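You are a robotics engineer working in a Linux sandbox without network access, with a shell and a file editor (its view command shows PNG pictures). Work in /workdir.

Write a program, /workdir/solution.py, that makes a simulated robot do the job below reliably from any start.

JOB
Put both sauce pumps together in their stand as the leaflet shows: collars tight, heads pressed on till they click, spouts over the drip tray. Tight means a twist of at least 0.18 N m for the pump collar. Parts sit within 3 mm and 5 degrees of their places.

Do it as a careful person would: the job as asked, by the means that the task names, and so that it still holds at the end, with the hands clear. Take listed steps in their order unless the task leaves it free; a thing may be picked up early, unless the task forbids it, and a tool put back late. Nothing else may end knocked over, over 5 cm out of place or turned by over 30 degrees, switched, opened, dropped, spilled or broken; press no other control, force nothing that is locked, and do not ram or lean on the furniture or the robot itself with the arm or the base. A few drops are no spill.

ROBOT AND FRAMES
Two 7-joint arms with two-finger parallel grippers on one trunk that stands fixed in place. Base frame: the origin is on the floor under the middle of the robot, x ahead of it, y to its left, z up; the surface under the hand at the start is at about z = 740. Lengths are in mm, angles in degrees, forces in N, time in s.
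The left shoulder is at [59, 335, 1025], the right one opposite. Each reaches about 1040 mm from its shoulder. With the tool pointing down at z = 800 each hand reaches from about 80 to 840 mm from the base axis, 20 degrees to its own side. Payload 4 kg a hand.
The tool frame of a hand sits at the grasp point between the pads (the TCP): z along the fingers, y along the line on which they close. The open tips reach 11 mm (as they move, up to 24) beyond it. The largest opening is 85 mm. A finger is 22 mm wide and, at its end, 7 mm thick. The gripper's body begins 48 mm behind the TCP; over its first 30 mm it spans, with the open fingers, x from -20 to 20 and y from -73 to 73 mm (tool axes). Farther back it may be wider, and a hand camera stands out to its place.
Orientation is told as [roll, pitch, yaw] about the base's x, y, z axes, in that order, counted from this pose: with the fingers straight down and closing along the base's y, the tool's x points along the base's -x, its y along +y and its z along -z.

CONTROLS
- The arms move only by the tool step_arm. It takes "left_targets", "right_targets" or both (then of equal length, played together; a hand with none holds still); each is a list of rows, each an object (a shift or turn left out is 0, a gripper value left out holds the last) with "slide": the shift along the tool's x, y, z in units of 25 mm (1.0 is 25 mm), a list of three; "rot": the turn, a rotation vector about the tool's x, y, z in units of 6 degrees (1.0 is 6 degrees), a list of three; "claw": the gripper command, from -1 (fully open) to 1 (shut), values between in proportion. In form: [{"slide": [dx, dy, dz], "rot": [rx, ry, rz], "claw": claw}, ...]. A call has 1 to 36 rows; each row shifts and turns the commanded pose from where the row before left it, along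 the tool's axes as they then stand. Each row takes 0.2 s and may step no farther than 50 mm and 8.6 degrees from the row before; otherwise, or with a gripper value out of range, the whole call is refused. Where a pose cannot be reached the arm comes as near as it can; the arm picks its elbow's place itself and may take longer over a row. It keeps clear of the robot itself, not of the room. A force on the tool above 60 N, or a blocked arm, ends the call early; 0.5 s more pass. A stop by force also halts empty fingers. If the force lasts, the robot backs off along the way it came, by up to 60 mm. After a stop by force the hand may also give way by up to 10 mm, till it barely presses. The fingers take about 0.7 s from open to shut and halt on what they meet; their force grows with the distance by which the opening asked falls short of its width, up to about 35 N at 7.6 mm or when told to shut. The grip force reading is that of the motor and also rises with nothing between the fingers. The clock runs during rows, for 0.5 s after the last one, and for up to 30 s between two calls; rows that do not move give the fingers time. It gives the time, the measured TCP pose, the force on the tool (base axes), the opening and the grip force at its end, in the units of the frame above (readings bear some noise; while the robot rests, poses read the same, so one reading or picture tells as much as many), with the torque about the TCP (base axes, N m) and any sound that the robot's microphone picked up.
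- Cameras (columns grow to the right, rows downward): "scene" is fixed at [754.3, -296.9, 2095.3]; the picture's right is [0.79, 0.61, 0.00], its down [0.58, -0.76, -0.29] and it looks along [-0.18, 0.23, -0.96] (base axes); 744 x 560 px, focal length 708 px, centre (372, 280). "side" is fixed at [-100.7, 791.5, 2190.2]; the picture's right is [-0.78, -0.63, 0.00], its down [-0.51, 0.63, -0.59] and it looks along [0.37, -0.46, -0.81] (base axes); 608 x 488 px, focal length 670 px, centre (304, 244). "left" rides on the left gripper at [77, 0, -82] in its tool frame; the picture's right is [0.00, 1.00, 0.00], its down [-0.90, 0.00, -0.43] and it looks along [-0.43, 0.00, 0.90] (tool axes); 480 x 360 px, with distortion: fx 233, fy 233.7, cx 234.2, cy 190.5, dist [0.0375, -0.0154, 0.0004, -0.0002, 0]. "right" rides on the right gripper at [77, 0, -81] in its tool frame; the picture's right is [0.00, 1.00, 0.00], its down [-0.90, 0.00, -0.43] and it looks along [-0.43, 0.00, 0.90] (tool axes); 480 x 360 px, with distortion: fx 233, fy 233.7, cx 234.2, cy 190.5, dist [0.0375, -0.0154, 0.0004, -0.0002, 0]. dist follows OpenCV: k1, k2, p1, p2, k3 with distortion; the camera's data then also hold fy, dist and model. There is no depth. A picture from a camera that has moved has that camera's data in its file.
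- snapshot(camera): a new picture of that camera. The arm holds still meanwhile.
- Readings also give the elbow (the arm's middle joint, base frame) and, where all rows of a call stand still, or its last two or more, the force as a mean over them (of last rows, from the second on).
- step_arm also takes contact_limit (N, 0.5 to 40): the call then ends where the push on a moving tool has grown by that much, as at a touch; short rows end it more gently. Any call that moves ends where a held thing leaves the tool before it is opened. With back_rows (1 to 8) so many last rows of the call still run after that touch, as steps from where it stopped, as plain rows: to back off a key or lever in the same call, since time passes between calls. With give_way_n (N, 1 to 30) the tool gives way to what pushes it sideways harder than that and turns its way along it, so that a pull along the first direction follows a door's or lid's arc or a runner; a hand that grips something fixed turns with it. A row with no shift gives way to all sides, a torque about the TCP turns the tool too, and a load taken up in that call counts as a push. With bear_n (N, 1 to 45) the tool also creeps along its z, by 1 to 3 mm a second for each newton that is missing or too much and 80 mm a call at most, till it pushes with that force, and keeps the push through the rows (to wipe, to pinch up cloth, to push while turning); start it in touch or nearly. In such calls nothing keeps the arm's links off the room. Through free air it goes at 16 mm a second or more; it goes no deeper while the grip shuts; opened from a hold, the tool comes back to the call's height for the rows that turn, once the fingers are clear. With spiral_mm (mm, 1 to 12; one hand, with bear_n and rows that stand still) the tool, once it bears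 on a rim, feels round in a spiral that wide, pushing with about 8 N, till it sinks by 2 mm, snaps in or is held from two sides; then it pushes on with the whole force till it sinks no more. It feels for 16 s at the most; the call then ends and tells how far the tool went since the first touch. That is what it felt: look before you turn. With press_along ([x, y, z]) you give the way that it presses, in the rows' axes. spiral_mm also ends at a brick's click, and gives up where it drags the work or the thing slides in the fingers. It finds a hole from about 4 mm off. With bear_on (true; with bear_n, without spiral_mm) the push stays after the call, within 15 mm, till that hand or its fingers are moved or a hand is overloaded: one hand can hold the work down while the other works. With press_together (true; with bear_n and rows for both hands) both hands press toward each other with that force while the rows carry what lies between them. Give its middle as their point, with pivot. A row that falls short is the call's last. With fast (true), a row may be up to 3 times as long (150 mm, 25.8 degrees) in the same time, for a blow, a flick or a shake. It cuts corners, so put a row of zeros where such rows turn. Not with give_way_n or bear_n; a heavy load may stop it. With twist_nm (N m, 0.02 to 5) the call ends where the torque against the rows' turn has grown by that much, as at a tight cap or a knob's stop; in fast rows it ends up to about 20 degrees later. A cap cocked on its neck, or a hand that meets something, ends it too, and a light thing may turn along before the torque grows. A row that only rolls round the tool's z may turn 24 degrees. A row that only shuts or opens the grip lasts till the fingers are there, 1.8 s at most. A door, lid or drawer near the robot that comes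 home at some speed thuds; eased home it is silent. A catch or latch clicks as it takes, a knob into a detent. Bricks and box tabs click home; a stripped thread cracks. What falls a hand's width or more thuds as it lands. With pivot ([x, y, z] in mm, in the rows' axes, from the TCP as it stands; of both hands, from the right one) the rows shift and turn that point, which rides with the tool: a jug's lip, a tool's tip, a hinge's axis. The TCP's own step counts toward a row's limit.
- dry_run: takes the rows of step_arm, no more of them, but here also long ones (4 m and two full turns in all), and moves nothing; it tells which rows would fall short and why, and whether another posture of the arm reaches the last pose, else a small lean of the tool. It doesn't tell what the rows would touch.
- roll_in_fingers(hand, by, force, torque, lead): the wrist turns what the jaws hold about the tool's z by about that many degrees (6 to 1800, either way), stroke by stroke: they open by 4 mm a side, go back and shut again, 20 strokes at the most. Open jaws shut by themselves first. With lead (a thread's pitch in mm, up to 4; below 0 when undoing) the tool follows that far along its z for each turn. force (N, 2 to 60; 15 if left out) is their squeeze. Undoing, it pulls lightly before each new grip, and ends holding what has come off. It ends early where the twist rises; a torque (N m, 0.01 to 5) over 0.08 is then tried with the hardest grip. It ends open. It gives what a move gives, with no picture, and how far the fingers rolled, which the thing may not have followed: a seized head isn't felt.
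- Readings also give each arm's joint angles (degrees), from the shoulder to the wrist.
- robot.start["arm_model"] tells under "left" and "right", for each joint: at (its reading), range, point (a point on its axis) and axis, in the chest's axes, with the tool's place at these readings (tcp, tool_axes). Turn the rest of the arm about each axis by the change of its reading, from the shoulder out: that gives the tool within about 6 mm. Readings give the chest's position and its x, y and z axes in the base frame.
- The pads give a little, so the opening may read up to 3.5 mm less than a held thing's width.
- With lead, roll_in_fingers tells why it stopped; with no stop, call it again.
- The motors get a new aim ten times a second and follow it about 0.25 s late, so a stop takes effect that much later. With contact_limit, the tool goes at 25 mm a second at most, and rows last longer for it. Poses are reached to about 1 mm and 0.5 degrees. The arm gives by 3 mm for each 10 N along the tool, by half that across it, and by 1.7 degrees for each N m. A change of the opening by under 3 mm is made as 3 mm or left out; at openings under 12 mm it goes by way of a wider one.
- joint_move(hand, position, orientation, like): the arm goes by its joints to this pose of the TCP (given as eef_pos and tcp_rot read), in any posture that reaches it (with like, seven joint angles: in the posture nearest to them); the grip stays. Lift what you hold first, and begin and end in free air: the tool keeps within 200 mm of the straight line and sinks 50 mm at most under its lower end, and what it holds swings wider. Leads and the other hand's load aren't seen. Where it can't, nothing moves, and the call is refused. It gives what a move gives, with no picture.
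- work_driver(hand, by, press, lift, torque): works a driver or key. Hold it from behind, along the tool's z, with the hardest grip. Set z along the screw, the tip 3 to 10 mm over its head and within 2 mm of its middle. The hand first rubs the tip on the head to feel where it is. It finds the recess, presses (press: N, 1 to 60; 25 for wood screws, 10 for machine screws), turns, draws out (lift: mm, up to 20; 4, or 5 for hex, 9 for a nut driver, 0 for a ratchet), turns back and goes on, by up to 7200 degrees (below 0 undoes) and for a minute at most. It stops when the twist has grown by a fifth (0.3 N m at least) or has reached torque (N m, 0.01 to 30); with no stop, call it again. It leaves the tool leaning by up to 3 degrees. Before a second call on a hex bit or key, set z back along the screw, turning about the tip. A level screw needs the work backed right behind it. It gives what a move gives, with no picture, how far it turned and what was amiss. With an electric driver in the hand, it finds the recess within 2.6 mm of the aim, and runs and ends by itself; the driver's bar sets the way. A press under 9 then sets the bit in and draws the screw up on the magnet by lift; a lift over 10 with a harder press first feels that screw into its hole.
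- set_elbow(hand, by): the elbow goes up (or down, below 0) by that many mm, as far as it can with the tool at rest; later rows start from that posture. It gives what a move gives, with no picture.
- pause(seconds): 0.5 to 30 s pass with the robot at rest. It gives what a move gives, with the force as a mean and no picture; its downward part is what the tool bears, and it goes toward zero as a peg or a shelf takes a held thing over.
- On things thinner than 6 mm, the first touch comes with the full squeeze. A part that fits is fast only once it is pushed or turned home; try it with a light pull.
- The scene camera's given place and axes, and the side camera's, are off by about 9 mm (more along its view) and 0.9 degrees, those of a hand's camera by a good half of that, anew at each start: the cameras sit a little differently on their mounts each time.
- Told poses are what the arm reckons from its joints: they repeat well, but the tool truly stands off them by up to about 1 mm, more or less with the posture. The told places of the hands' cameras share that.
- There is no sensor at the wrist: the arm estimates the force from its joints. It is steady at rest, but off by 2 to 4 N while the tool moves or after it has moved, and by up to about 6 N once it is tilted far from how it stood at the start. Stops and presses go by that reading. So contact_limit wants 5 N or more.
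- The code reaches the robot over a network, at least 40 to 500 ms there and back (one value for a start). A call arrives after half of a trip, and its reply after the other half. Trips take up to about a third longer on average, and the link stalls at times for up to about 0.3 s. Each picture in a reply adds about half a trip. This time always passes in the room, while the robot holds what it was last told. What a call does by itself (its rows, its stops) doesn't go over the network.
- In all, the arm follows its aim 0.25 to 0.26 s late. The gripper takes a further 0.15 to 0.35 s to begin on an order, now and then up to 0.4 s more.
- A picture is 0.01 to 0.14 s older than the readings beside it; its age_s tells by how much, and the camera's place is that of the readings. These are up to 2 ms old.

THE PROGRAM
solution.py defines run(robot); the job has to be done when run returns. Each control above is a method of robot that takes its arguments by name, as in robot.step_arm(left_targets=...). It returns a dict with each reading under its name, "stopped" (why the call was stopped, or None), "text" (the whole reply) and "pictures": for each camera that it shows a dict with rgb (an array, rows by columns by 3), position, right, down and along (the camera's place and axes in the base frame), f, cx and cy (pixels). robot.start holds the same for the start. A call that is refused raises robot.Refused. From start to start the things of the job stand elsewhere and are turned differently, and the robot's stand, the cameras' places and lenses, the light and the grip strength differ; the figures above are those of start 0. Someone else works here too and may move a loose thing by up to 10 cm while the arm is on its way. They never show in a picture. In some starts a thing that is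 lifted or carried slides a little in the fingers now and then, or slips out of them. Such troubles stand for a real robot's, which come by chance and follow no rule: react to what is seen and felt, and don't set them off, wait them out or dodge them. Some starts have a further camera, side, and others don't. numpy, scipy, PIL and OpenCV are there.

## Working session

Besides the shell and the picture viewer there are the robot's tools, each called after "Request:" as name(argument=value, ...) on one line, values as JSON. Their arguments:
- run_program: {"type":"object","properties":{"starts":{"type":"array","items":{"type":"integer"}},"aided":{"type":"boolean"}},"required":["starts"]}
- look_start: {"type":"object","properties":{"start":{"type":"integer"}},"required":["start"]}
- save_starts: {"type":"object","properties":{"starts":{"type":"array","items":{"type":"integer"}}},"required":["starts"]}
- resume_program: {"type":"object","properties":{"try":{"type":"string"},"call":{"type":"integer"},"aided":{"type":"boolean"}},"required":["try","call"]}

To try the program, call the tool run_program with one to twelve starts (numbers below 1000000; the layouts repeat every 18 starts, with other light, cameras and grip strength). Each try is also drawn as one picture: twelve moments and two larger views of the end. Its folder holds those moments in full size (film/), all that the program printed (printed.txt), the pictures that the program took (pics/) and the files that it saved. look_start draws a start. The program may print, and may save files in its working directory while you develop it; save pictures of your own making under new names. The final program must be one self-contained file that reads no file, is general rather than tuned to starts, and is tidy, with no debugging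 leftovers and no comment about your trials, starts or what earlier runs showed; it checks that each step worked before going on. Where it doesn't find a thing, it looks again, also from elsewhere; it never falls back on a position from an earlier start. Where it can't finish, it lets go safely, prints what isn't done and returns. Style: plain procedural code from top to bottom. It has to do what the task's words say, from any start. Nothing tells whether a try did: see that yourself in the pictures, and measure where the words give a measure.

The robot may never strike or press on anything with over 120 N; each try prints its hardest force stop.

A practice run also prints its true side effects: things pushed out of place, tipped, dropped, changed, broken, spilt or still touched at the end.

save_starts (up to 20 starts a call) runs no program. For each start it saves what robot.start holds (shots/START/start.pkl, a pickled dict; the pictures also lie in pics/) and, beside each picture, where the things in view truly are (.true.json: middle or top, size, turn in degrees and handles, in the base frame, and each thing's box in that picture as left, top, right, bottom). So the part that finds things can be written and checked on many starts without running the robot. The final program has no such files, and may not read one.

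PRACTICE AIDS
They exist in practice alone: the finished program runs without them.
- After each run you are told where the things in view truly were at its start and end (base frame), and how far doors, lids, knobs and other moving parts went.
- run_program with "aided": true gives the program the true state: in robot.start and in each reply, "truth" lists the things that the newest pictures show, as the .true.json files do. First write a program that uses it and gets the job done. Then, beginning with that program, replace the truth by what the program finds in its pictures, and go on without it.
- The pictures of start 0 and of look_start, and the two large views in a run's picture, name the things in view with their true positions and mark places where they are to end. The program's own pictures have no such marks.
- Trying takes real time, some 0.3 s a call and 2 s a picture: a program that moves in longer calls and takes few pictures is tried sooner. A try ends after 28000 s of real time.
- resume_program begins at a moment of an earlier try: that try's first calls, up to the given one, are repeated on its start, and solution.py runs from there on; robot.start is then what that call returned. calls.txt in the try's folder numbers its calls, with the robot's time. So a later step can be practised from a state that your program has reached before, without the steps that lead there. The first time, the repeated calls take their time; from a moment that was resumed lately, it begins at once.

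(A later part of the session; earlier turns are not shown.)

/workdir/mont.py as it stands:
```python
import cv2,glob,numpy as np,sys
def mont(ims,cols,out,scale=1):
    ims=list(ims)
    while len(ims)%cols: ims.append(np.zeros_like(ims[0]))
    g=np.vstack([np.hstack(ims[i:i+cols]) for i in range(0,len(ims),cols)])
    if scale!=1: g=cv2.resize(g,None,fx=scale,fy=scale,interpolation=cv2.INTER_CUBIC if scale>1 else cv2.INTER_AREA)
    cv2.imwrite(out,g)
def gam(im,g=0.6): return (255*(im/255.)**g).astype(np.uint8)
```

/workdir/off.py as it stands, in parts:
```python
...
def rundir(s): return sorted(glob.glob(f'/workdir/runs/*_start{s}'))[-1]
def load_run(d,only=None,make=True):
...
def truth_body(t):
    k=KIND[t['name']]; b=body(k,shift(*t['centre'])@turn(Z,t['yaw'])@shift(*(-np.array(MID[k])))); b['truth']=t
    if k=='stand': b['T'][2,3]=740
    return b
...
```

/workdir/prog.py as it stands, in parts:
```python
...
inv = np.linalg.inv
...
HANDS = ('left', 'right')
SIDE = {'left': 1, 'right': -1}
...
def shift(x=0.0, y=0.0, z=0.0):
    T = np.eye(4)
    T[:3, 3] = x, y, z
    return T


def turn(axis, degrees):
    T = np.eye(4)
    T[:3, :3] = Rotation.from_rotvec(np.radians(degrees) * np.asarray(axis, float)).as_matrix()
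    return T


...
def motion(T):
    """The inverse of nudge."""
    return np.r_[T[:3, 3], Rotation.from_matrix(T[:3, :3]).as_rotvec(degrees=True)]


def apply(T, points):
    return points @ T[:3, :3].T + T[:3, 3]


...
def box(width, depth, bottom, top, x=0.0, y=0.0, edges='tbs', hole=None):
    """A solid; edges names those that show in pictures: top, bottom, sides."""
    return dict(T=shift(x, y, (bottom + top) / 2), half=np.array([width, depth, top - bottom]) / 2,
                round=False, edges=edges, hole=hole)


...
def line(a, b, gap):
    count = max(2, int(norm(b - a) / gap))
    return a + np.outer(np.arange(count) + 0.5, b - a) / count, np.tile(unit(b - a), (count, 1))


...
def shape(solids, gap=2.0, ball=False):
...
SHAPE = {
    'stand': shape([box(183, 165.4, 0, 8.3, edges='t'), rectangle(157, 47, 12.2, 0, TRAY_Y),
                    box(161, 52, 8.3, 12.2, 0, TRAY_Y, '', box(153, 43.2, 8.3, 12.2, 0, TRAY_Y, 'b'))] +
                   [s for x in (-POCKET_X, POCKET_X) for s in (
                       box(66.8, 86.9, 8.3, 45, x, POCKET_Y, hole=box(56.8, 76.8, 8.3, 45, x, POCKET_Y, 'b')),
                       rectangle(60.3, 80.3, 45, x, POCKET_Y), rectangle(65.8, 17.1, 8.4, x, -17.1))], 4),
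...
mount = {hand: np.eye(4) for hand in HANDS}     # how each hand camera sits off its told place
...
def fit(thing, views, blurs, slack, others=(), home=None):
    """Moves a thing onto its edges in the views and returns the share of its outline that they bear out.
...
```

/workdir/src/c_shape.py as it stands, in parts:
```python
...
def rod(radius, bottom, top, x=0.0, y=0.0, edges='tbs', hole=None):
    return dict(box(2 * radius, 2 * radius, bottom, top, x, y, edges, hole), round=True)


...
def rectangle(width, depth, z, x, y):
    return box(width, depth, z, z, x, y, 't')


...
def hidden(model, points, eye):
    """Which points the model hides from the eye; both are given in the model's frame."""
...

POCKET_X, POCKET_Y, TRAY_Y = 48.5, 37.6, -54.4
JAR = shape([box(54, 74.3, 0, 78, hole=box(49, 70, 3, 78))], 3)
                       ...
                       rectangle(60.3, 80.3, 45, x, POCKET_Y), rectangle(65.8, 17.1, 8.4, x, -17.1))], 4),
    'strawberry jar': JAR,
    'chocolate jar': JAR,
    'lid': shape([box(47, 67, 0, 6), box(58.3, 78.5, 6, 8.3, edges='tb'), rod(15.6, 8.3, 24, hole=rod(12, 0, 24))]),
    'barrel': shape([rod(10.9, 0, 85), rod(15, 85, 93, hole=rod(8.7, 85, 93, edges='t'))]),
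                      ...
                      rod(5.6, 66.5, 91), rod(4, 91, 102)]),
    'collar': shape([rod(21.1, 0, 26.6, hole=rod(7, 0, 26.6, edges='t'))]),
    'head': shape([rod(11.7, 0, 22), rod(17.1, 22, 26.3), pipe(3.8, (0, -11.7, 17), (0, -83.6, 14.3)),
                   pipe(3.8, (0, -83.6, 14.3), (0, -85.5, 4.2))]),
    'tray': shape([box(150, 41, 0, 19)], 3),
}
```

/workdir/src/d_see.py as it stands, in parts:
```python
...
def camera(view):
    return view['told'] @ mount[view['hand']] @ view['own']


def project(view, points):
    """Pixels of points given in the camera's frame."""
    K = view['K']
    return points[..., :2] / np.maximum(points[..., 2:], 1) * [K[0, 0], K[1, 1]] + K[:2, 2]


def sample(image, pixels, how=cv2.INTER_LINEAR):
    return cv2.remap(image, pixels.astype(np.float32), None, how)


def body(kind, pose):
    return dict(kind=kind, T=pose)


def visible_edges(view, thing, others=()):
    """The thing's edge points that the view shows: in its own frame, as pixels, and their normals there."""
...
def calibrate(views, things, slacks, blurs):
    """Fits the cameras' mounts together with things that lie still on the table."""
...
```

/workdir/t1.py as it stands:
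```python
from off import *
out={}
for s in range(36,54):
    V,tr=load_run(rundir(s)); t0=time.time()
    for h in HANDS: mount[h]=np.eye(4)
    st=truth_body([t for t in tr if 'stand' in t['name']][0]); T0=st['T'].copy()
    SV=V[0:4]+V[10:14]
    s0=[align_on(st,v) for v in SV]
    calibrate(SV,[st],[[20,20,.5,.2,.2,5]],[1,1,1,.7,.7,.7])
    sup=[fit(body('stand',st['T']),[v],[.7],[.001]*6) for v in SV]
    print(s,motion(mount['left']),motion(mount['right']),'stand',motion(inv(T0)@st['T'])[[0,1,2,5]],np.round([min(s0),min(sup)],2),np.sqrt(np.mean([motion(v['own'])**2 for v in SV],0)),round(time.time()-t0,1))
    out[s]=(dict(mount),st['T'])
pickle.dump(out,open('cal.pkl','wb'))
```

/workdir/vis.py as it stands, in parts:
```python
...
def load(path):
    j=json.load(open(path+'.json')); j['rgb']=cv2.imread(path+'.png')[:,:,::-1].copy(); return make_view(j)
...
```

View /workdir/v/a.png

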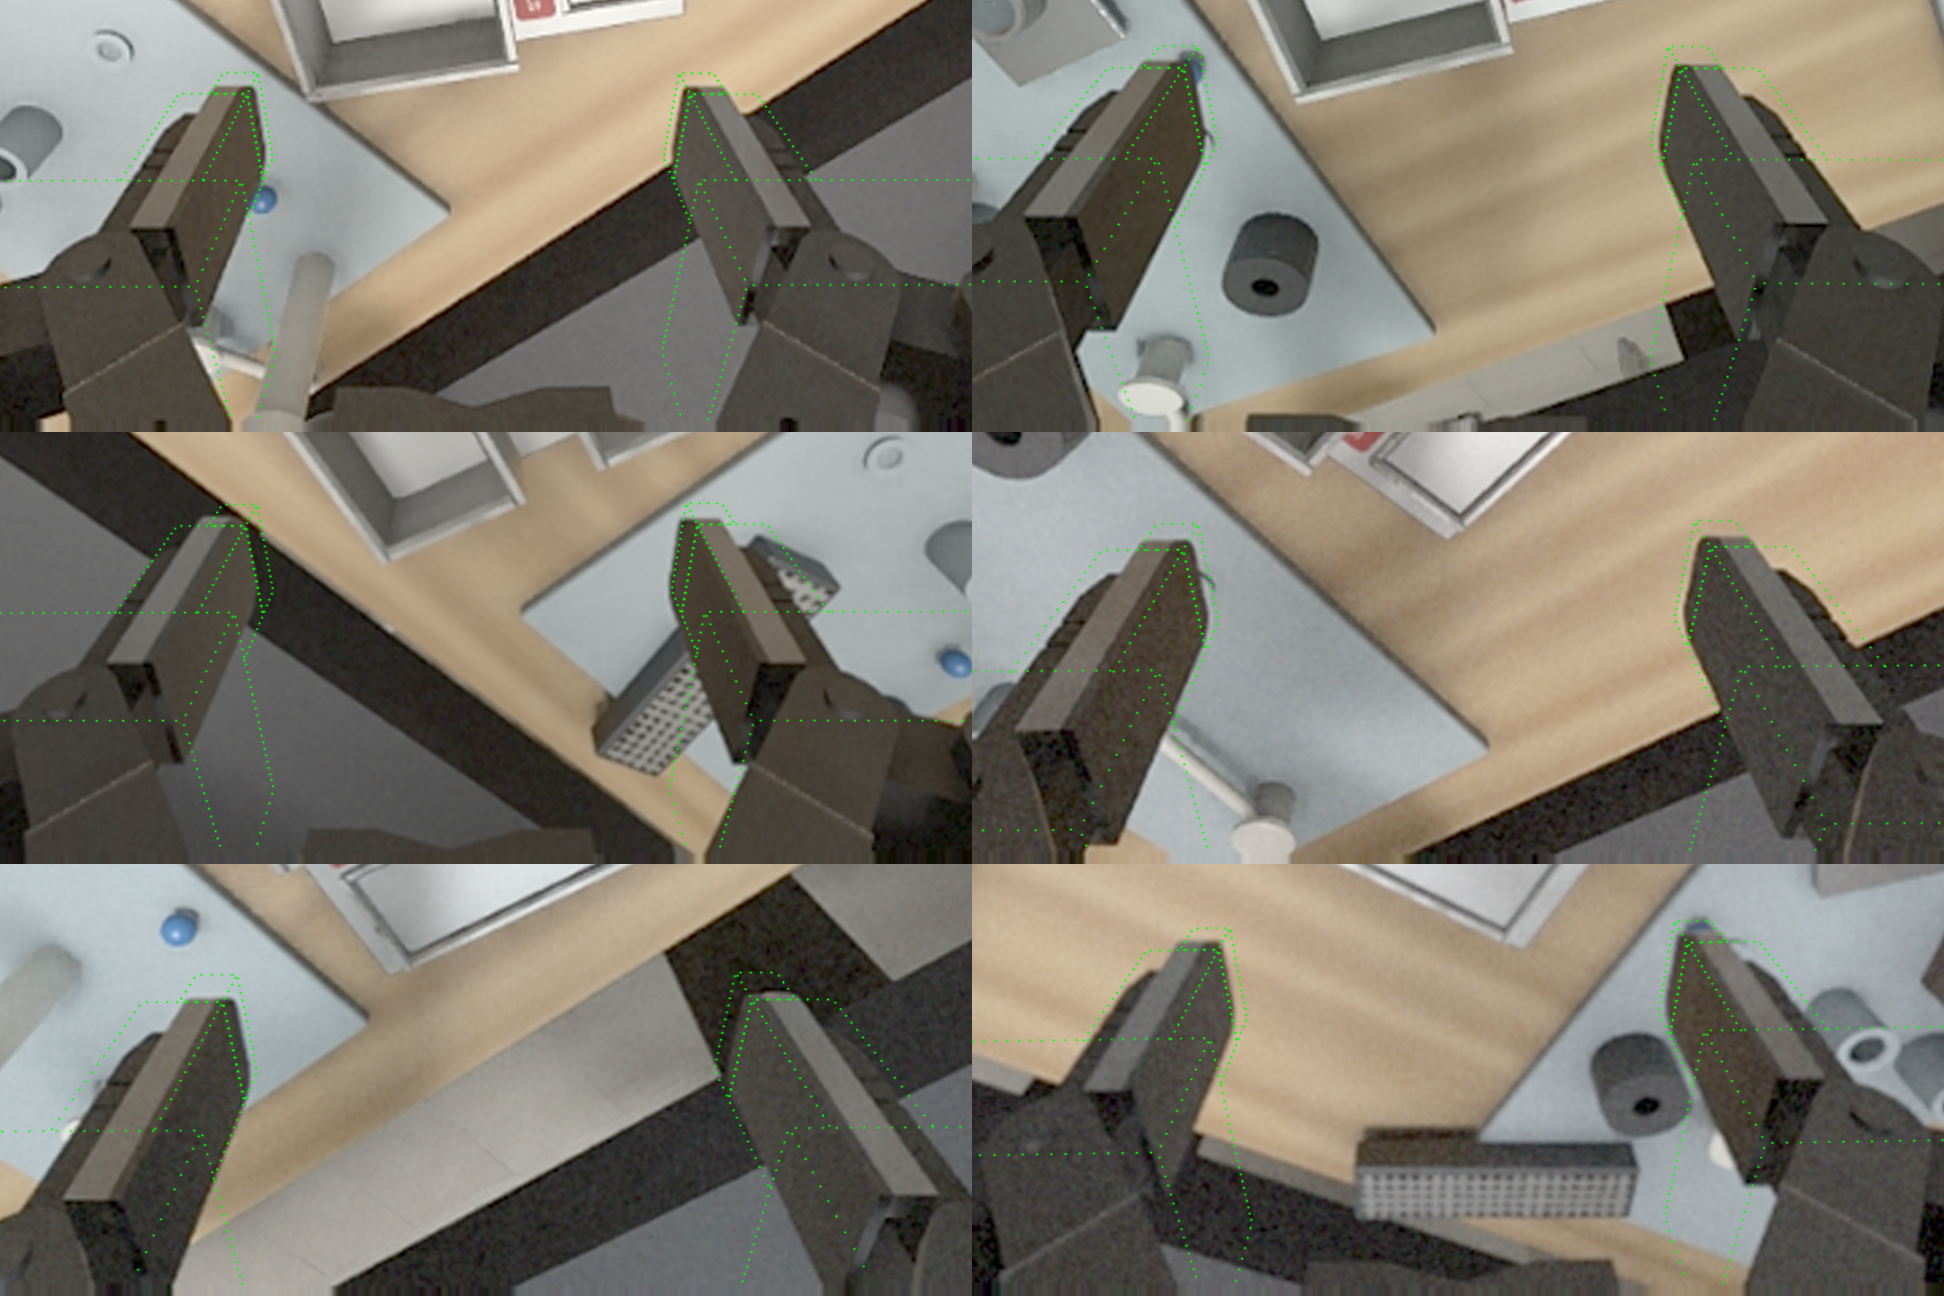

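```bash
cd /workdir && cat > t3.py <<'E'
from off import *
C=pickle.load(open('cal.pkl','rb')); ims=[]
def pads(w,th,ln,hx,tp):
    m=shape([box(0,0,0,0,edges='')]); cr=[]
    for s in (1,-1):
        A=lambda x,y,z: np.array([x,s*y,z])
        cr+=[line(A(hx,w,ln+1),A(hx,w,3),1),line(A(hx,w+th,ln+1),A(hx,w+th,-10),1),line(A(hx,w+1,ln),A(hx,w+th-1,ln),.5),line(A(-hx,w,-15),A(-hx,w,3),1),line(A(-5,w,tp),A(5,w,tp),.5)]
    m['creases']=cr; return m
data=[]
for s in range(36,54):
    V,tr=load_run(rundir(s),only=lambda i:i%10<4)
    for o in (0,4):
        for v in V[o:o+4]: v['fingers']=shape([box(0,0,0,0)]); v['mount']=C[s][0]; del v['lines']
        data.append((s,V[o:o+4]))
def ev(par,show=False):
    SHAPE['pads']=pads(*par); out=[];sup=[]
    for s,V in data:
        mount.update(C[s][0]); VV=[]
        for v in V: VV.append(dict(v,told=inv(v['tool'])@v['told'],tool=np.eye(4)))
        b=body('pads',np.eye(4)); sup.append(fit(b,VV,(2,2,1.5,1.5,1,1,.7,.7),[5,5,5,.001,.001,.001])); out.append(b['T'][:3,3])
    return np.array(out),np.array(sup)
par=np.array([42.6,6.5,-26.5,11,11.])
for it in range(3):
    for i in range(5):
        r=[]
        for d in (-.3,0,.3):
            q=par.copy(); q[i]+=d; r.append(ev(q)[1].mean())
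        den=r[0]-2*r[1]+r[2]; par[i]+=np.clip(.15*(r[0]-r[2])/den,-.5,.5) if den<0 else .4*np.sign(r[2]-r[0])
    o,sp=ev(par); print(par,o.mean(0),o.std(0),sp.mean(),sp.min())
print(o.T)
E
time python t3.py
```

```text
[ 42.85   6.9  -26.85  10.8   11.05] [ 0.93 -0.01 -1.93] [0.63 0.47 0.82] 0.3784483651031156 0.23110924285736928
[ 43.21   6.89 -26.81  10.88  11.48] [ 0.49 -0.02 -1.63] [0.61 0.52 0.7 ] 0.38684556524081404 0.257676889277048
[ 43.32   6.83 -26.65  10.95  11.64] [ 0.32 -0.03 -1.65] [0.6  0.53 0.68] 0.3891113063551976 0.257084167832819
[[ 0.14  0.39  0.04  0.06 -0.5   1.24  0.51  1.28  0.31 -0.69 -0.02 -0.4   0.77  0.97  0.57  0.4   0.59  1.39  0.72  0.35  0.08  1.1  -0.14 -0.78 -0.05  0.81 -0.7  -0.29 -0.18  1.35  0.16 -0.43
   0.18  0.85  0.82  0.69]
 [-0.28 -1.56  0.01  0.85  0.39  0.39 -0.25  0.08  0.01 -0.28 -0.09  0.56  0.03 -0.87  0.37  1.05  0.05  0.12 -0.14 -0.54  0.18 -0.05  0.28 -0.83  0.18 -0.83  0.01 -0.77  0.03 -0.22  0.21 -0.14
   0.05  1.03  0.4  -0.63]
 [-2.42 -2.35 -1.86 -0.41 -2.25 -0.54 -1.97 -1.29 -1.83 -0.56 -2.33 -1.09 -1.82 -1.78 -2.02 -1.51 -2.45 -1.03 -2.33 -1.93 -2.37 -2.2  -1.39 -0.37 -1.07 -0.32 -2.13 -1.14 -1.97 -1.66 -1.83 -0.7
  -1.92 -1.24 -2.99 -2.2 ]]
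real	0m50.:00s
user	0m50.732s
sys	0m0.520s
```

```bash
cd /workdir && cat > t4.py <<'E'
from off import *
C=pickle.load(open('cal.pkl','rb'))
base=SHAPE['stand']
def scaled(m,k,kz):
    def f(s):
        if not s: return s
        T=s['T'].copy(); T[:3,3]*=[k,k,kz]; return dict(s,T=T,half=s['half']*[k,k,kz],hole=f(s['hole']))
    return shape([f(s) for s in m['solids']],4)
res={}
for s in range(36,54):
    V,tr=load_run(rundir(s))
    for k,kz in ((1,1),(.993,1),(1.007,1),(1,.97),(1,1.03)):
        SHAPE['stand']=scaled(base,k,kz)
        mount.update(C[s][0]); st=body('stand',C[s][1].copy()); st['T'][2,3]=740
        SV=[v for v in V if len(visible_edges(v,st)[0])>330]
        for v in SV: v['own']=np.eye(4)
        calibrate(SV,[st],[[20,20,.5,.2,.2,5]],[2,2,1.5,1.5,1,1,1,.7,.7,.7])
        sup=np.mean([fit(body('stand',st['T']),[v],[.7],[.001]*6) for v in SV])
        res.setdefault((k,kz),[]).append(np.r_[sup,np.sqrt(np.mean([motion(v['own'])**2 for v in SV],0)),motion(mount['left'])/2+motion(mount['right'])/2,st['T'][2,3],len(SV)])
np.set_printoptions(precision=3)
for k,v in res.items(): print(k,np.mean(v,0))
E
time python t4.py
```

```text
(1, 1) [  0.807   0.703   0.535   0.342   0.059   0.065   0.022   0.308   1.252  -3.184   0.012   0.023   0.032 739.792  11.333]
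(0.993, 1) [  0.811   0.551   0.496   0.292   0.054   0.052   0.021   0.302   1.136  -1.703   0.025   0.027   0.029 740.076  11.278]
(1.007, 1) [  0.799   0.92    0.634   0.425   0.07    0.083   0.026   0.316   1.386  -4.668   0.004   0.017   0.03  739.512  11.278]
(1, 0.97) [  0.787   0.697   0.536   0.37    0.058   0.062   0.022   0.352   0.746  -2.558  -0.044   0.012   0.036 739.962  11.333]
(1, 1.03) [  0.805   0.7     0.539   0.348   0.061   0.069   0.023   0.298   1.783  -3.813   0.074   0.025   0.026 739.627  11.278]
real	0m53.205s
user	0m53.730s
sys	0m0.422s
```

```bash
cd /workdir && python - <<'E'
s=open('src/c_shape.py').read()
a=s.index("POCKET_X, POCKET_Y"); b=s.index("    'strawberry jar': JAR")
s=s[:a]+'''POCKET_X, POCKET_Y, TRAY_Y = 48.0, 37.2, -53.8
JAR = shape([box(54, 74, 0, 78, hole=box(48.7, 69.5, 3, 78))], 3)
SHAPE = {
    'stand': shape([box(181, 163.6, 0, 8.3, edges='t'), rectangle(155.3, 46.5, 12.2, 0, TRAY_Y),
                    box(159.3, 51.4, 8.3, 12.2, 0, TRAY_Y, '', box(151.4, 42.7, 8.3, 12.2, 0, TRAY_Y, 'b'))] +
                   [s for x in (-POCKET_X, POCKET_X) for s in (
                       box(66.1, 86, 8.3, 45, x, POCKET_Y, hole=box(56.2, 76, 8.3, 45, x, POCKET_Y, 'b')),
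                       rectangle(59.7, 79.5, 45, x, POCKET_Y), rectangle(65.1, 16.9, 8.4, x, -16.9))], 4),
'''+s[b:]
open('src/c_shape.py','w').write(s)
E
python t1.py | cut -c1-170 | head -5; cat > t2.py <<'E'
from off import *
C=pickle.load(open('cal.pkl','rb')); ims=[]
for s,cx,cy in ((40,440,-245),(49,479,-285),(36,540,-245)):
  V,tr=load_run(rundir(s)); mount.update(C[s][0])
  for side in (1,-1):
    c=np.array([cx,cy if side<0 else cy+490])
    xs=np.arange(-190,190,.6); ys=np.arange(130,-130,-.6)
    G=np.stack(np.meshgrid(xs+c[0],ys+c[1]),-1)
    for z in (750,770):
      st=[]
      for v in V[4:10] if side>0 else V[14:]:
        uv=project(v,apply(inv(camera(v)),np.dstack([G,np.full(G.shape[:2],z)])))
        o=sample(v['rgb'],uv).astype(np.float32); bad=(uv<0).any(2)|(uv[...,0]>479)|(uv[...,1]>235); o[bad]=np.nan; st.append(o)
      im=gam(np.nan_to_num(np.nanmedian(st,0))[:,:,::-1]).copy()
      for x in range(-180,181,20): cv2.line(im,(int((x+190)/.6),0),(int((x+190)/.6),8),(0,255,255)); cv2.putText(im,str(x),(int((x+190)/.6)-12,18),0,.3,(0,255,255))
      for y in range(-120,121,20): cv2.line(im,(0,int((130-y)/.6)),(8,int((130-y)/.6)),(0,255,255)); cv2.putText(im,str(y),(10,int((130-y)/.6)+3),0,.3,(0,255,255))
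      ims.append(im)
mont([ims[i] for i in (0,2,3,4,6,7,8,10,11)],3,'v/a.png')
E
rm -f v/a.png; python t2.py 2>&1 | grep -v -i warn
```

```text
36 [ 2.28  5.8   2.49 -0.34 -0.37 -0.03] [ 2.09 -3.24 -5.32 -0.2   0.06 -0.35] stand [-0.23  0.59  0.15 -0.68] [0.8  0.79] [0.68 0.58 0.33 0.07 0.06 0.02] 1.0
37 [ 0.62  5.31 -4.62 -0.22 -0.06 -0.29] [-1.03  3.95  8.38  0.44  0.22  0.38] stand [-0.1  -0.86  0.1   0.01] [0.78 0.77] [0.67 0.64 0.36 0.07 0.06 0.02] 1.0
38 [-3.22 -3.82  8.03  0.04  0.08  0.19] [-0.19 -3.28  5.57  0.67 -0.5  -0.6 ] stand [-1.35  0.2   0.52  0.15] [0.72 0.73] [0.49 0.52 0.32 0.05 0.04 0.01] 1.0
39 [-3.89  7.07 -4.35 -0.02 -0.12  0.28] [ 3.55  1.15 -3.33 -0.13  0.48 -0.15] stand [ 0.52 -0.81  0.11  0.13] [0.78 0.75] [0.66 0.62 0.33 0.08 0.06 0.02] 1.2
40 [ 2.04  2.43  5.23 -0.23 -0.17 -0.39] [ 3.49  0.14 -9.81 -0.05 -0.41  0.21] stand [ 0.88 -1.04  0.16  0.27] [0.81 0.81] [0.6  0.58 0.27 0.07 0.06 0.02] 1.0
```

View /workdir/v/a.png

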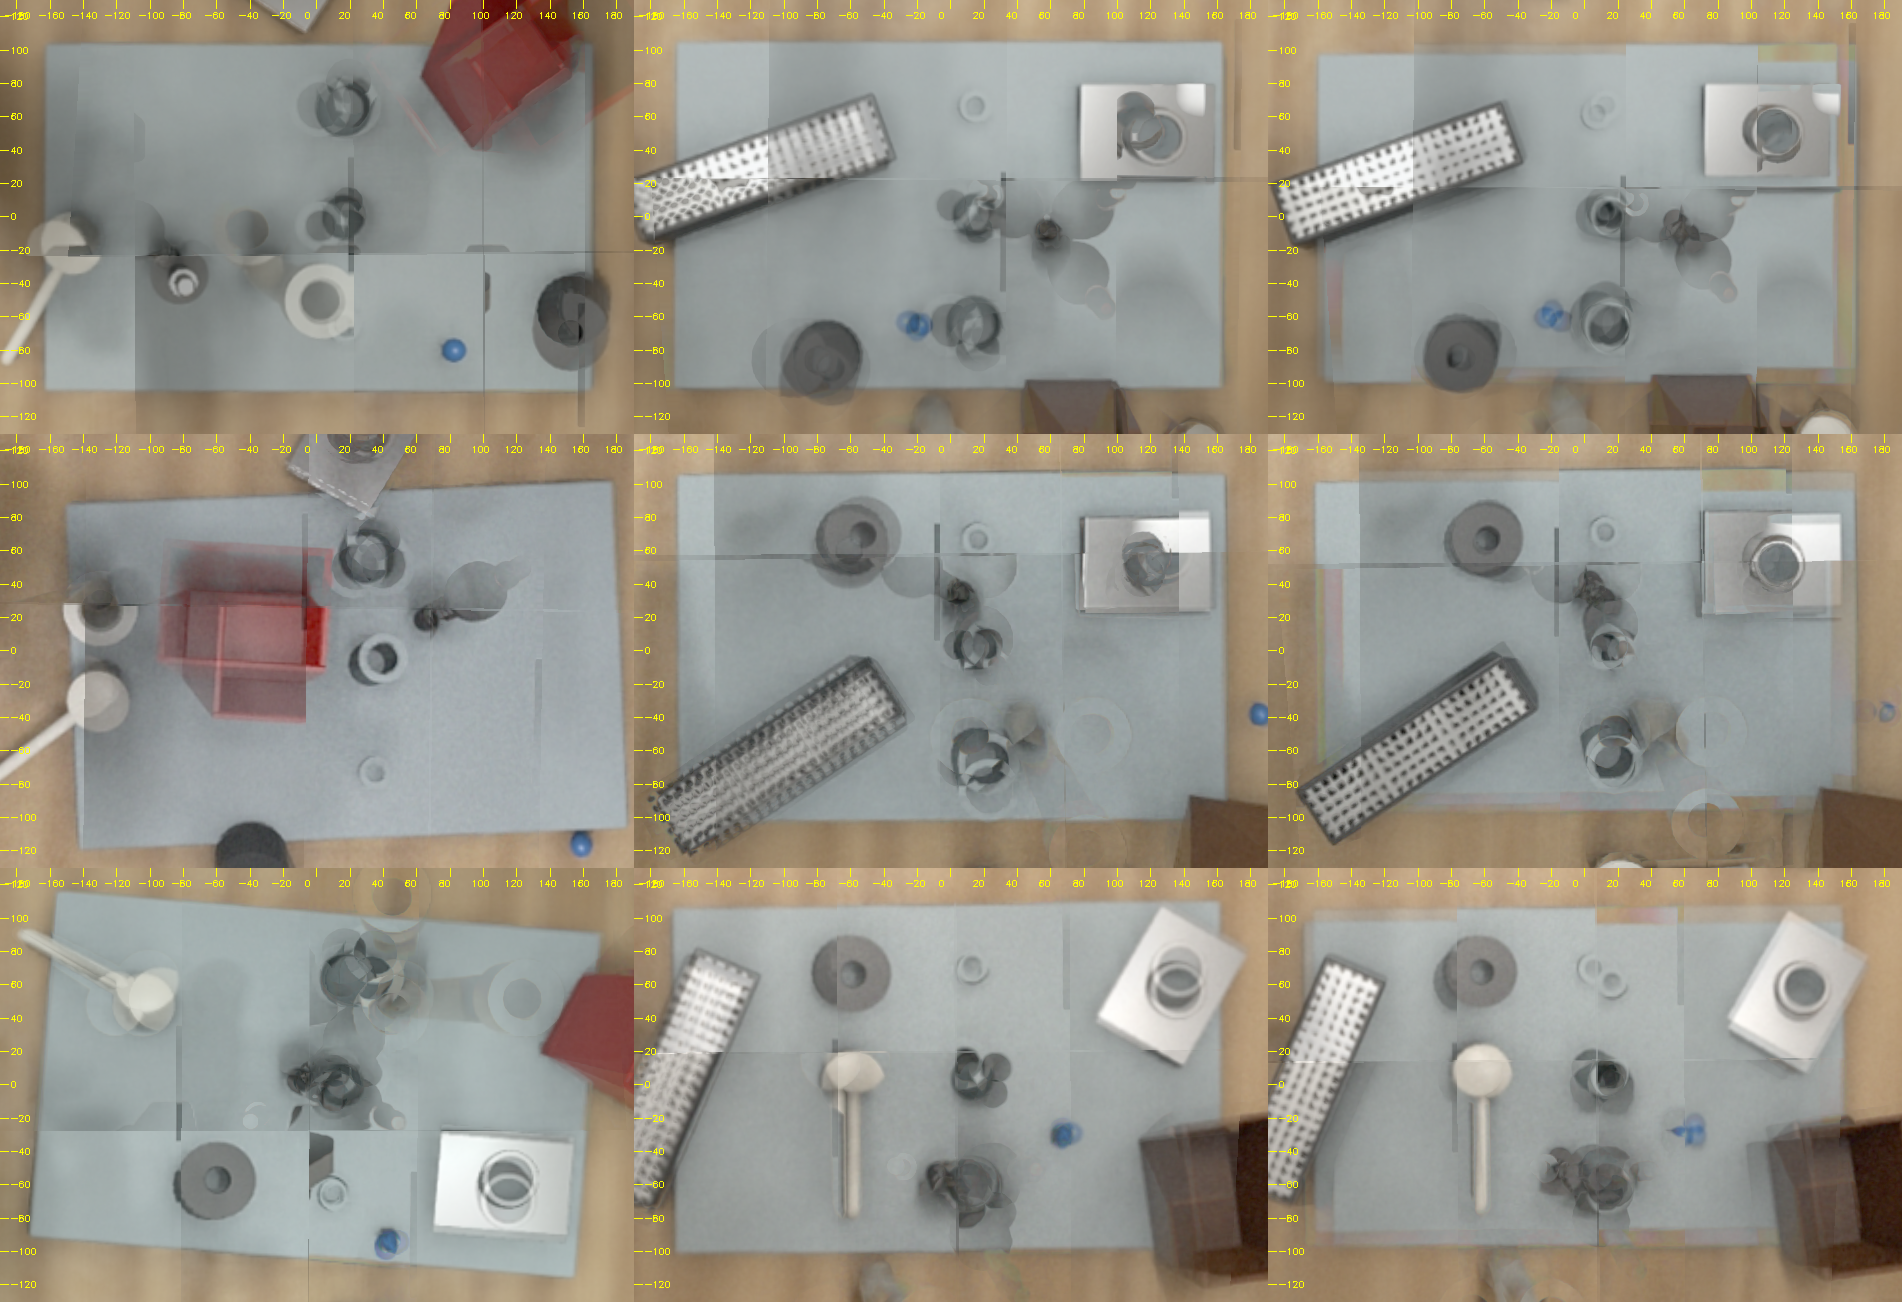

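```bash
cd /workdir
python - <<'E'
s=open('/workdir/src/c_shape.py').read()
s=s.replace("""    'tray': shape([box(150, 41, 0, 19)], 3),
}
""","""    'tray': shape([box(150, 41, 0, 19)], 3),
}
for hand in HANDS:
    out = 65 * SIDE[hand]
    SHAPE[hand + ' mat'] = shape([box(328, 207, 0, 10, edges='t'), rod(9, 10, 14, 15, -out, 't', rod(6, 10, 14, 15, -out, 't')),
                                  rod(16, 10, 38, 15, out, 'ts', rod(12, 10, 38, 15, out, 't')),
                                  rod(12.5, 10, 38, 15, 0, 'ts', rod(8, 10, 38, 15, 0, 't'))], 3)
""")
s=s.replace("box(58.3, 78.5, 6, 8.3","box(58, 78, 6, 8.3").replace("rod(21.1,","rod(21,").replace("rod(17.1,","rod(17,")
open('/workdir/src/c_shape.py','w').write(s)
E
cat > t5.py <<'E'
from off import *
C=pickle.load(open('cal.pkl','rb')); out={}; col={}
for s in range(36,54):
    V,tr=load_run(rundir(s)); mount.update(C[s][0]); B=[body('stand',C[s][1])]; B[0]['truth']=None
    for t in tr:
        if 'stand' in t['name']: continue
        side=0 if t['centre'][1]>0 else 10; VV=V[side+4:side+10]; best=None
        for az in (range(0,360,30) if t['tilt'] else [0]):
            b=truth_body(t); c=np.array(t['centre'])
            b['T']=shift(*c)@turn(apply(turn(Z,az),X),t['tilt'])@shift(*-c)@b['T']; h=b['T']
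            sp=fit(b,VV,(1.5,1,1,.7),[1,1,1,3,3,1])
            if best is None or sp>best[0]: best=(sp,b)
        best[1]['support']=best[0]; B.append(best[1])
    print(s,' '.join(f"{b['kind'][:3]}{b['support']:.2f}" for b in B[1:]))
    out[s]=B
    for o in (0,10):
        L=np.log(np.vstack([v['rgb'][:230:4,::4].reshape(-1,3) for v in V[o:o+10]])+4.)
        w=(L[:,0]-L[:,1]>.1)&(L[:,1]-L[:,2]>.25)&(L[:,1]>3.6); wood=np.median(L[w]-L[w,1:2],0)+np.median(L[w,1])
        rel=lambda l:(l-wood)@np.array([[1,0,0],[-1,-1,1],[0,1,0]])
        col.setdefault('wood',[]).append(rel(L[w][::50]))
        m=(rel(L)[:,0]<-.38)&(rel(L)[:,2]>-.7); col.setdefault('mat',[]).append(rel(L[m][::50]))
        col.setdefault('ref',[]).append(np.exp(wood))
        for v in V[o+1:o+10]:
            sm=np.log(cv2.GaussianBlur(v['rgb'].astype(np.float32),(0,0),1)+4)
            for b in B:
                p=apply(b['T'],SHAPE[b['kind']]['inside']); uv=project(v,apply(inv(camera(v)),p)); k=(uv>2).all(1)&(uv<[477,225]).all(1)
                for q in B:
                    if q is not b and k.any(): k[k]=~hidden(SHAPE[q['kind']],apply(inv(q['T']),p[k]),apply(inv(q['T']),camera(v)[:3,3]))
                if k.any(): col.setdefault(b['kind'],[]).append(rel(sample(sm,uv[k][None])[0]))
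pickle.dump(out,open('bodies.pkl','wb')); pickle.dump(col,open('col.pkl','wb'))
print(np.array(col.pop('ref')).T.round())
ims=[]
for k,v in col.items():
    v=np.vstack(v); row=[]
    for j,(lo,hi) in ((1,(-1,2)),(2,(-3,1.5))):
        H=np.histogram2d(v[:,j],v[:,0],(150,150),((lo,hi),(-2,1.6)))[0][::-1]; im=cv2.applyColorMap((255*(H/H.max())**.4).astype(np.uint8),cv2.COLORMAP_INFERNO); im=cv2.resize(im,None,fx=2,fy=2,interpolation=0)
        for a in np.arange(-2,1.6,.5): cv2.line(im,(int((a+2)/3.6*300),0),(int((a+2)/3.6*300),300),(255,255,255) if a==0 else (70,70,70))
        for a in np.arange(lo,hi,.5): cv2.line(im,(0,int((hi-a)/(hi-lo)*300)),(300,int((hi-a)/(hi-lo)*300)),(255,255,255) if a==0 else (70,70,70))
        cv2.putText(im,k+(' b' if j==1 else ' l'),(3,14),0,.5,(0,255,0)); ims.append(im)
    print(k,np.percentile(v,[5,25,50,75,95],axis=0).T.round(2).tolist())
mont(ims,6,'v/a.png')
E
rm -f v/a.png; time python t5.py
```

```text
36 str0.57 lid0.66 bar0.52 bal0.58 plu0.42 cho0.66 lid0.65 bar0.62 bal0.70 plu0.39 tra0.64 col0.58 hea0.53 col0.70 hea0.62
37 str0.69 lid0.69 bar0.30 bal0.73 plu0.54 cho0.47 lid0.71 bar0.56 bal0.80 plu0.45 tra0.59 col0.77 hea0.66 col0.78 hea0.69
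38 str0.73 lid0.74 bar0.64 bal0.83 plu0.57 cho0.64 lid0.72 bar0.71 bal0.83 plu0.57 tra0.58 col0.82 hea0.65 col0.74 hea0.68
39 str0.68 lid0.73 bar0.59 bal0.87 plu0.45 cho0.53 lid0.73 bar0.72 bal0.77 plu0.57 tra0.62 col0.79 hea0.67 col0.85 hea0.70
40 str0.73 lid0.76 bar0.64 bal0.90 plu0.54 cho0.65 lid0.72 bar0.74 bal0.83 plu0.54 tra0.60 col0.80 hea0.71 col0.85 hea0.70
41 str0.70 lid0.67 bar0.63 bal0.83 plu0.59 cho0.56 lid0.69 bar0.58 bal0.73 plu0.57 tra0.47 col0.77 hea0.70 col0.83 hea0.69
42 str0.63 lid0.69 bar0.66 bal0.68 plu0.61 cho0.62 lid0.73 bar0.70 bal0.85 plu0.58 tra0.61 col0.75 hea0.68 col0.82 hea0.75
43 str0.61 lid0.74 bar0.59 bal0.74 plu0.56 cho0.54 lid0.71 bar0.63 bal0.48 plu0.53 tra0.51 col0.78 hea0.66 col0.76 hea0.72
44 str0.59 lid0.69 bar0.60 bal0.69 plu0.46 cho0.49 lid0.70 bar0.68 bal0.79 plu0.48 tra0.52 col0.76 hea0.58 col0.70 hea0.62
45 str0.62 lid0.63 bar0.63 bal0.74 plu0.47 cho0.56 lid0.71 bar0.68 bal0.85 plu0.53 tra0.61 col0.65 hea0.64 col0.80 hea0.67
46 str0.61 lid0.75 bar0.68 bal0.84 plu0.55 cho0.66 lid0.78 bar0.67 bal0.85 plu0.58 tra0.50 col0.77 hea0.71 col0.81 hea0.73
47 str0.72 lid0.75 bar0.71 bal0.88 plu0.63 cho0.45 lid0.57 bar0.49 bal0.77 plu0.44 tra0.57 col0.89 hea0.72 col0.72 hea0.68
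48 str0.66 lid0.45 bar0.68 bal0.86 plu0.55 cho0.45 lid0.60 bar0.72 bal0.77 plu0.54 tra0.47 col0.79 hea0.64 col0.83 hea0.69
49 str0.64 lid0.68 bar0.64 bal0.65 plu0.51 cho0.57 lid0.64 bar0.55 bal0.69 plu0.51 tra0.57 col0.72 hea0.61 col0.69 hea0.56
50 str0.73 lid0.77 bar0.62 bal0.83 plu0.57 cho0.61 lid0.68 bar0.57 bal0.80 plu0.51 tra0.62 col0.85 hea0.73 col0.83 hea0.72
51 str0.62 lid0.66 bar0.53 bal0.49 plu0.56 cho0.57 lid0.69 bar0.69 bal0.74 plu0.52 tra0.53 col0.75 hea0.63 col0.78 hea0.67
52 str0.68 lid0.71 bar0.49 bal0.76 plu0.51 cho0.61 lid0.63 bar0.60 bal0.76 plu0.50 tra0.58 col0.68 hea0.56 col0.73 hea0.60
53 str0.63 lid0.69 bar0.63 bal0.74 plu0.51 cho0.64 lid0.71 bar0.70 bal0.76 plu0.45 tra0.65 col0.67 hea0.69 col0.80 hea0.68
[[133. 135. 139. 120. 139. 130. 157. 142. 114. 126. 151. 123. 140. 107. 132. 117. 127. 133. 128. 120. 137. 142. 169. 129. 134. 123. 127. 133. 140. 112. 136. 147. 137. 121. 132. 110.]
 [108. 103. 106.  92. 114. 105. 123. 111.  89.  99. 121.  97. 107.  81. 101.  90.  96. 103. 105.  95. 106. 110. 131.  99. 105.  97.  99. 105. 109.  87. 105. 111. 104.  95.  98.  79.]
 [ 74.  69.  69.  60.  82.  72.  83.  76.  60.  67.  86.  69.  72.  50.  67.  60.  66.  71.  77.  69.  71.  72.  90.  67.  77.  71.  70.  73.  75.  59.  73.  74.  71.  64.  62.  50.]]
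wood [[-0.05, -0.02, 0.0, 0.02, 0.04], [-0.07, -0.02, 0.0, 0.03, 0.08], [-0.43, -0.16, 0.0, 0.13, 0.27]]
mat [[-0.87, -0.73, -0.41, -0.39, -0.38], [0.34, 0.38, 0.49, 0.81, 0.87], [-0.66, -0.61, -0.47, -0.28, 0.1]]
stand [[-0.25, -0.24, -0.24, -0.22, 0.14], [0.25, 0.31, 0.34, 0.35, 0.37], [-0.9, -0.36, 0.29, 0.62, 0.87]]
strawberry jar [[0.03, 0.35, 0.73, 1.5, 1.85], [0.03, 0.22, 0.3, 0.35, 0.38], [-2.84, -2.2, -1.18, -0.8, -0.33]]
lid [[-0.3, -0.24, -0.23, -0.22, -0.16], [0.25, 0.32, 0.34, 0.36, 0.38], [-0.77, -0.34, -0.09, 0.31, 0.85]]
ball [[-0.86, -0.77, -0.69, -0.61, -0.4], [0.57, 0.75, 0.79, 0.83, 0.87], [-0.98, -0.61, -0.4, -0.23, 0.01]]
tray [[-0.3, -0.25, -0.24, -0.22, -0.18], [0.25, 0.32, 0.34, 0.35, 0.38], [-1.35, -0.61, -0.14, 0.28, 0.87]]
collar [[-0.32, -0.26, -0.25, -0.24, -0.13], [0.21, 0.34, 0.35, 0.36, 0.38], [-1.73, -1.09, -0.77, -0.47, -0.11]]
plunger [[-0.31, -0.27, -0.25, -0.23, -0.11], [0.18, 0.32, 0.35, 0.36, 0.38], [-1.43, -0.96, -0.69, -0.42, 0.13]]
barrel [[-0.27, -0.23, -0.21, -0.19, -0.12], [0.16, 0.25, 0.28, 0.3, 0.32], [-0.75, -0.29, -0.08, 0.35, 0.67]]
head [[-0.24, -0.22, -0.22, -0.21, -0.18], [0.24, 0.28, 0.29, 0.3, 0.31], [-0.41, 0.25, 0.46, 0.59, 0.73]]
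chocolate jar [[-0.2, -0.04, 0.12, 0.32, 0.48], [-0.23, -0.09, 0.06, 0.25, 0.34], [-2.46, -1.84, -1.11, -0.82, -0.39]]
real	0m32.700s
user	0m32.056s
sys	0m0.597s
```

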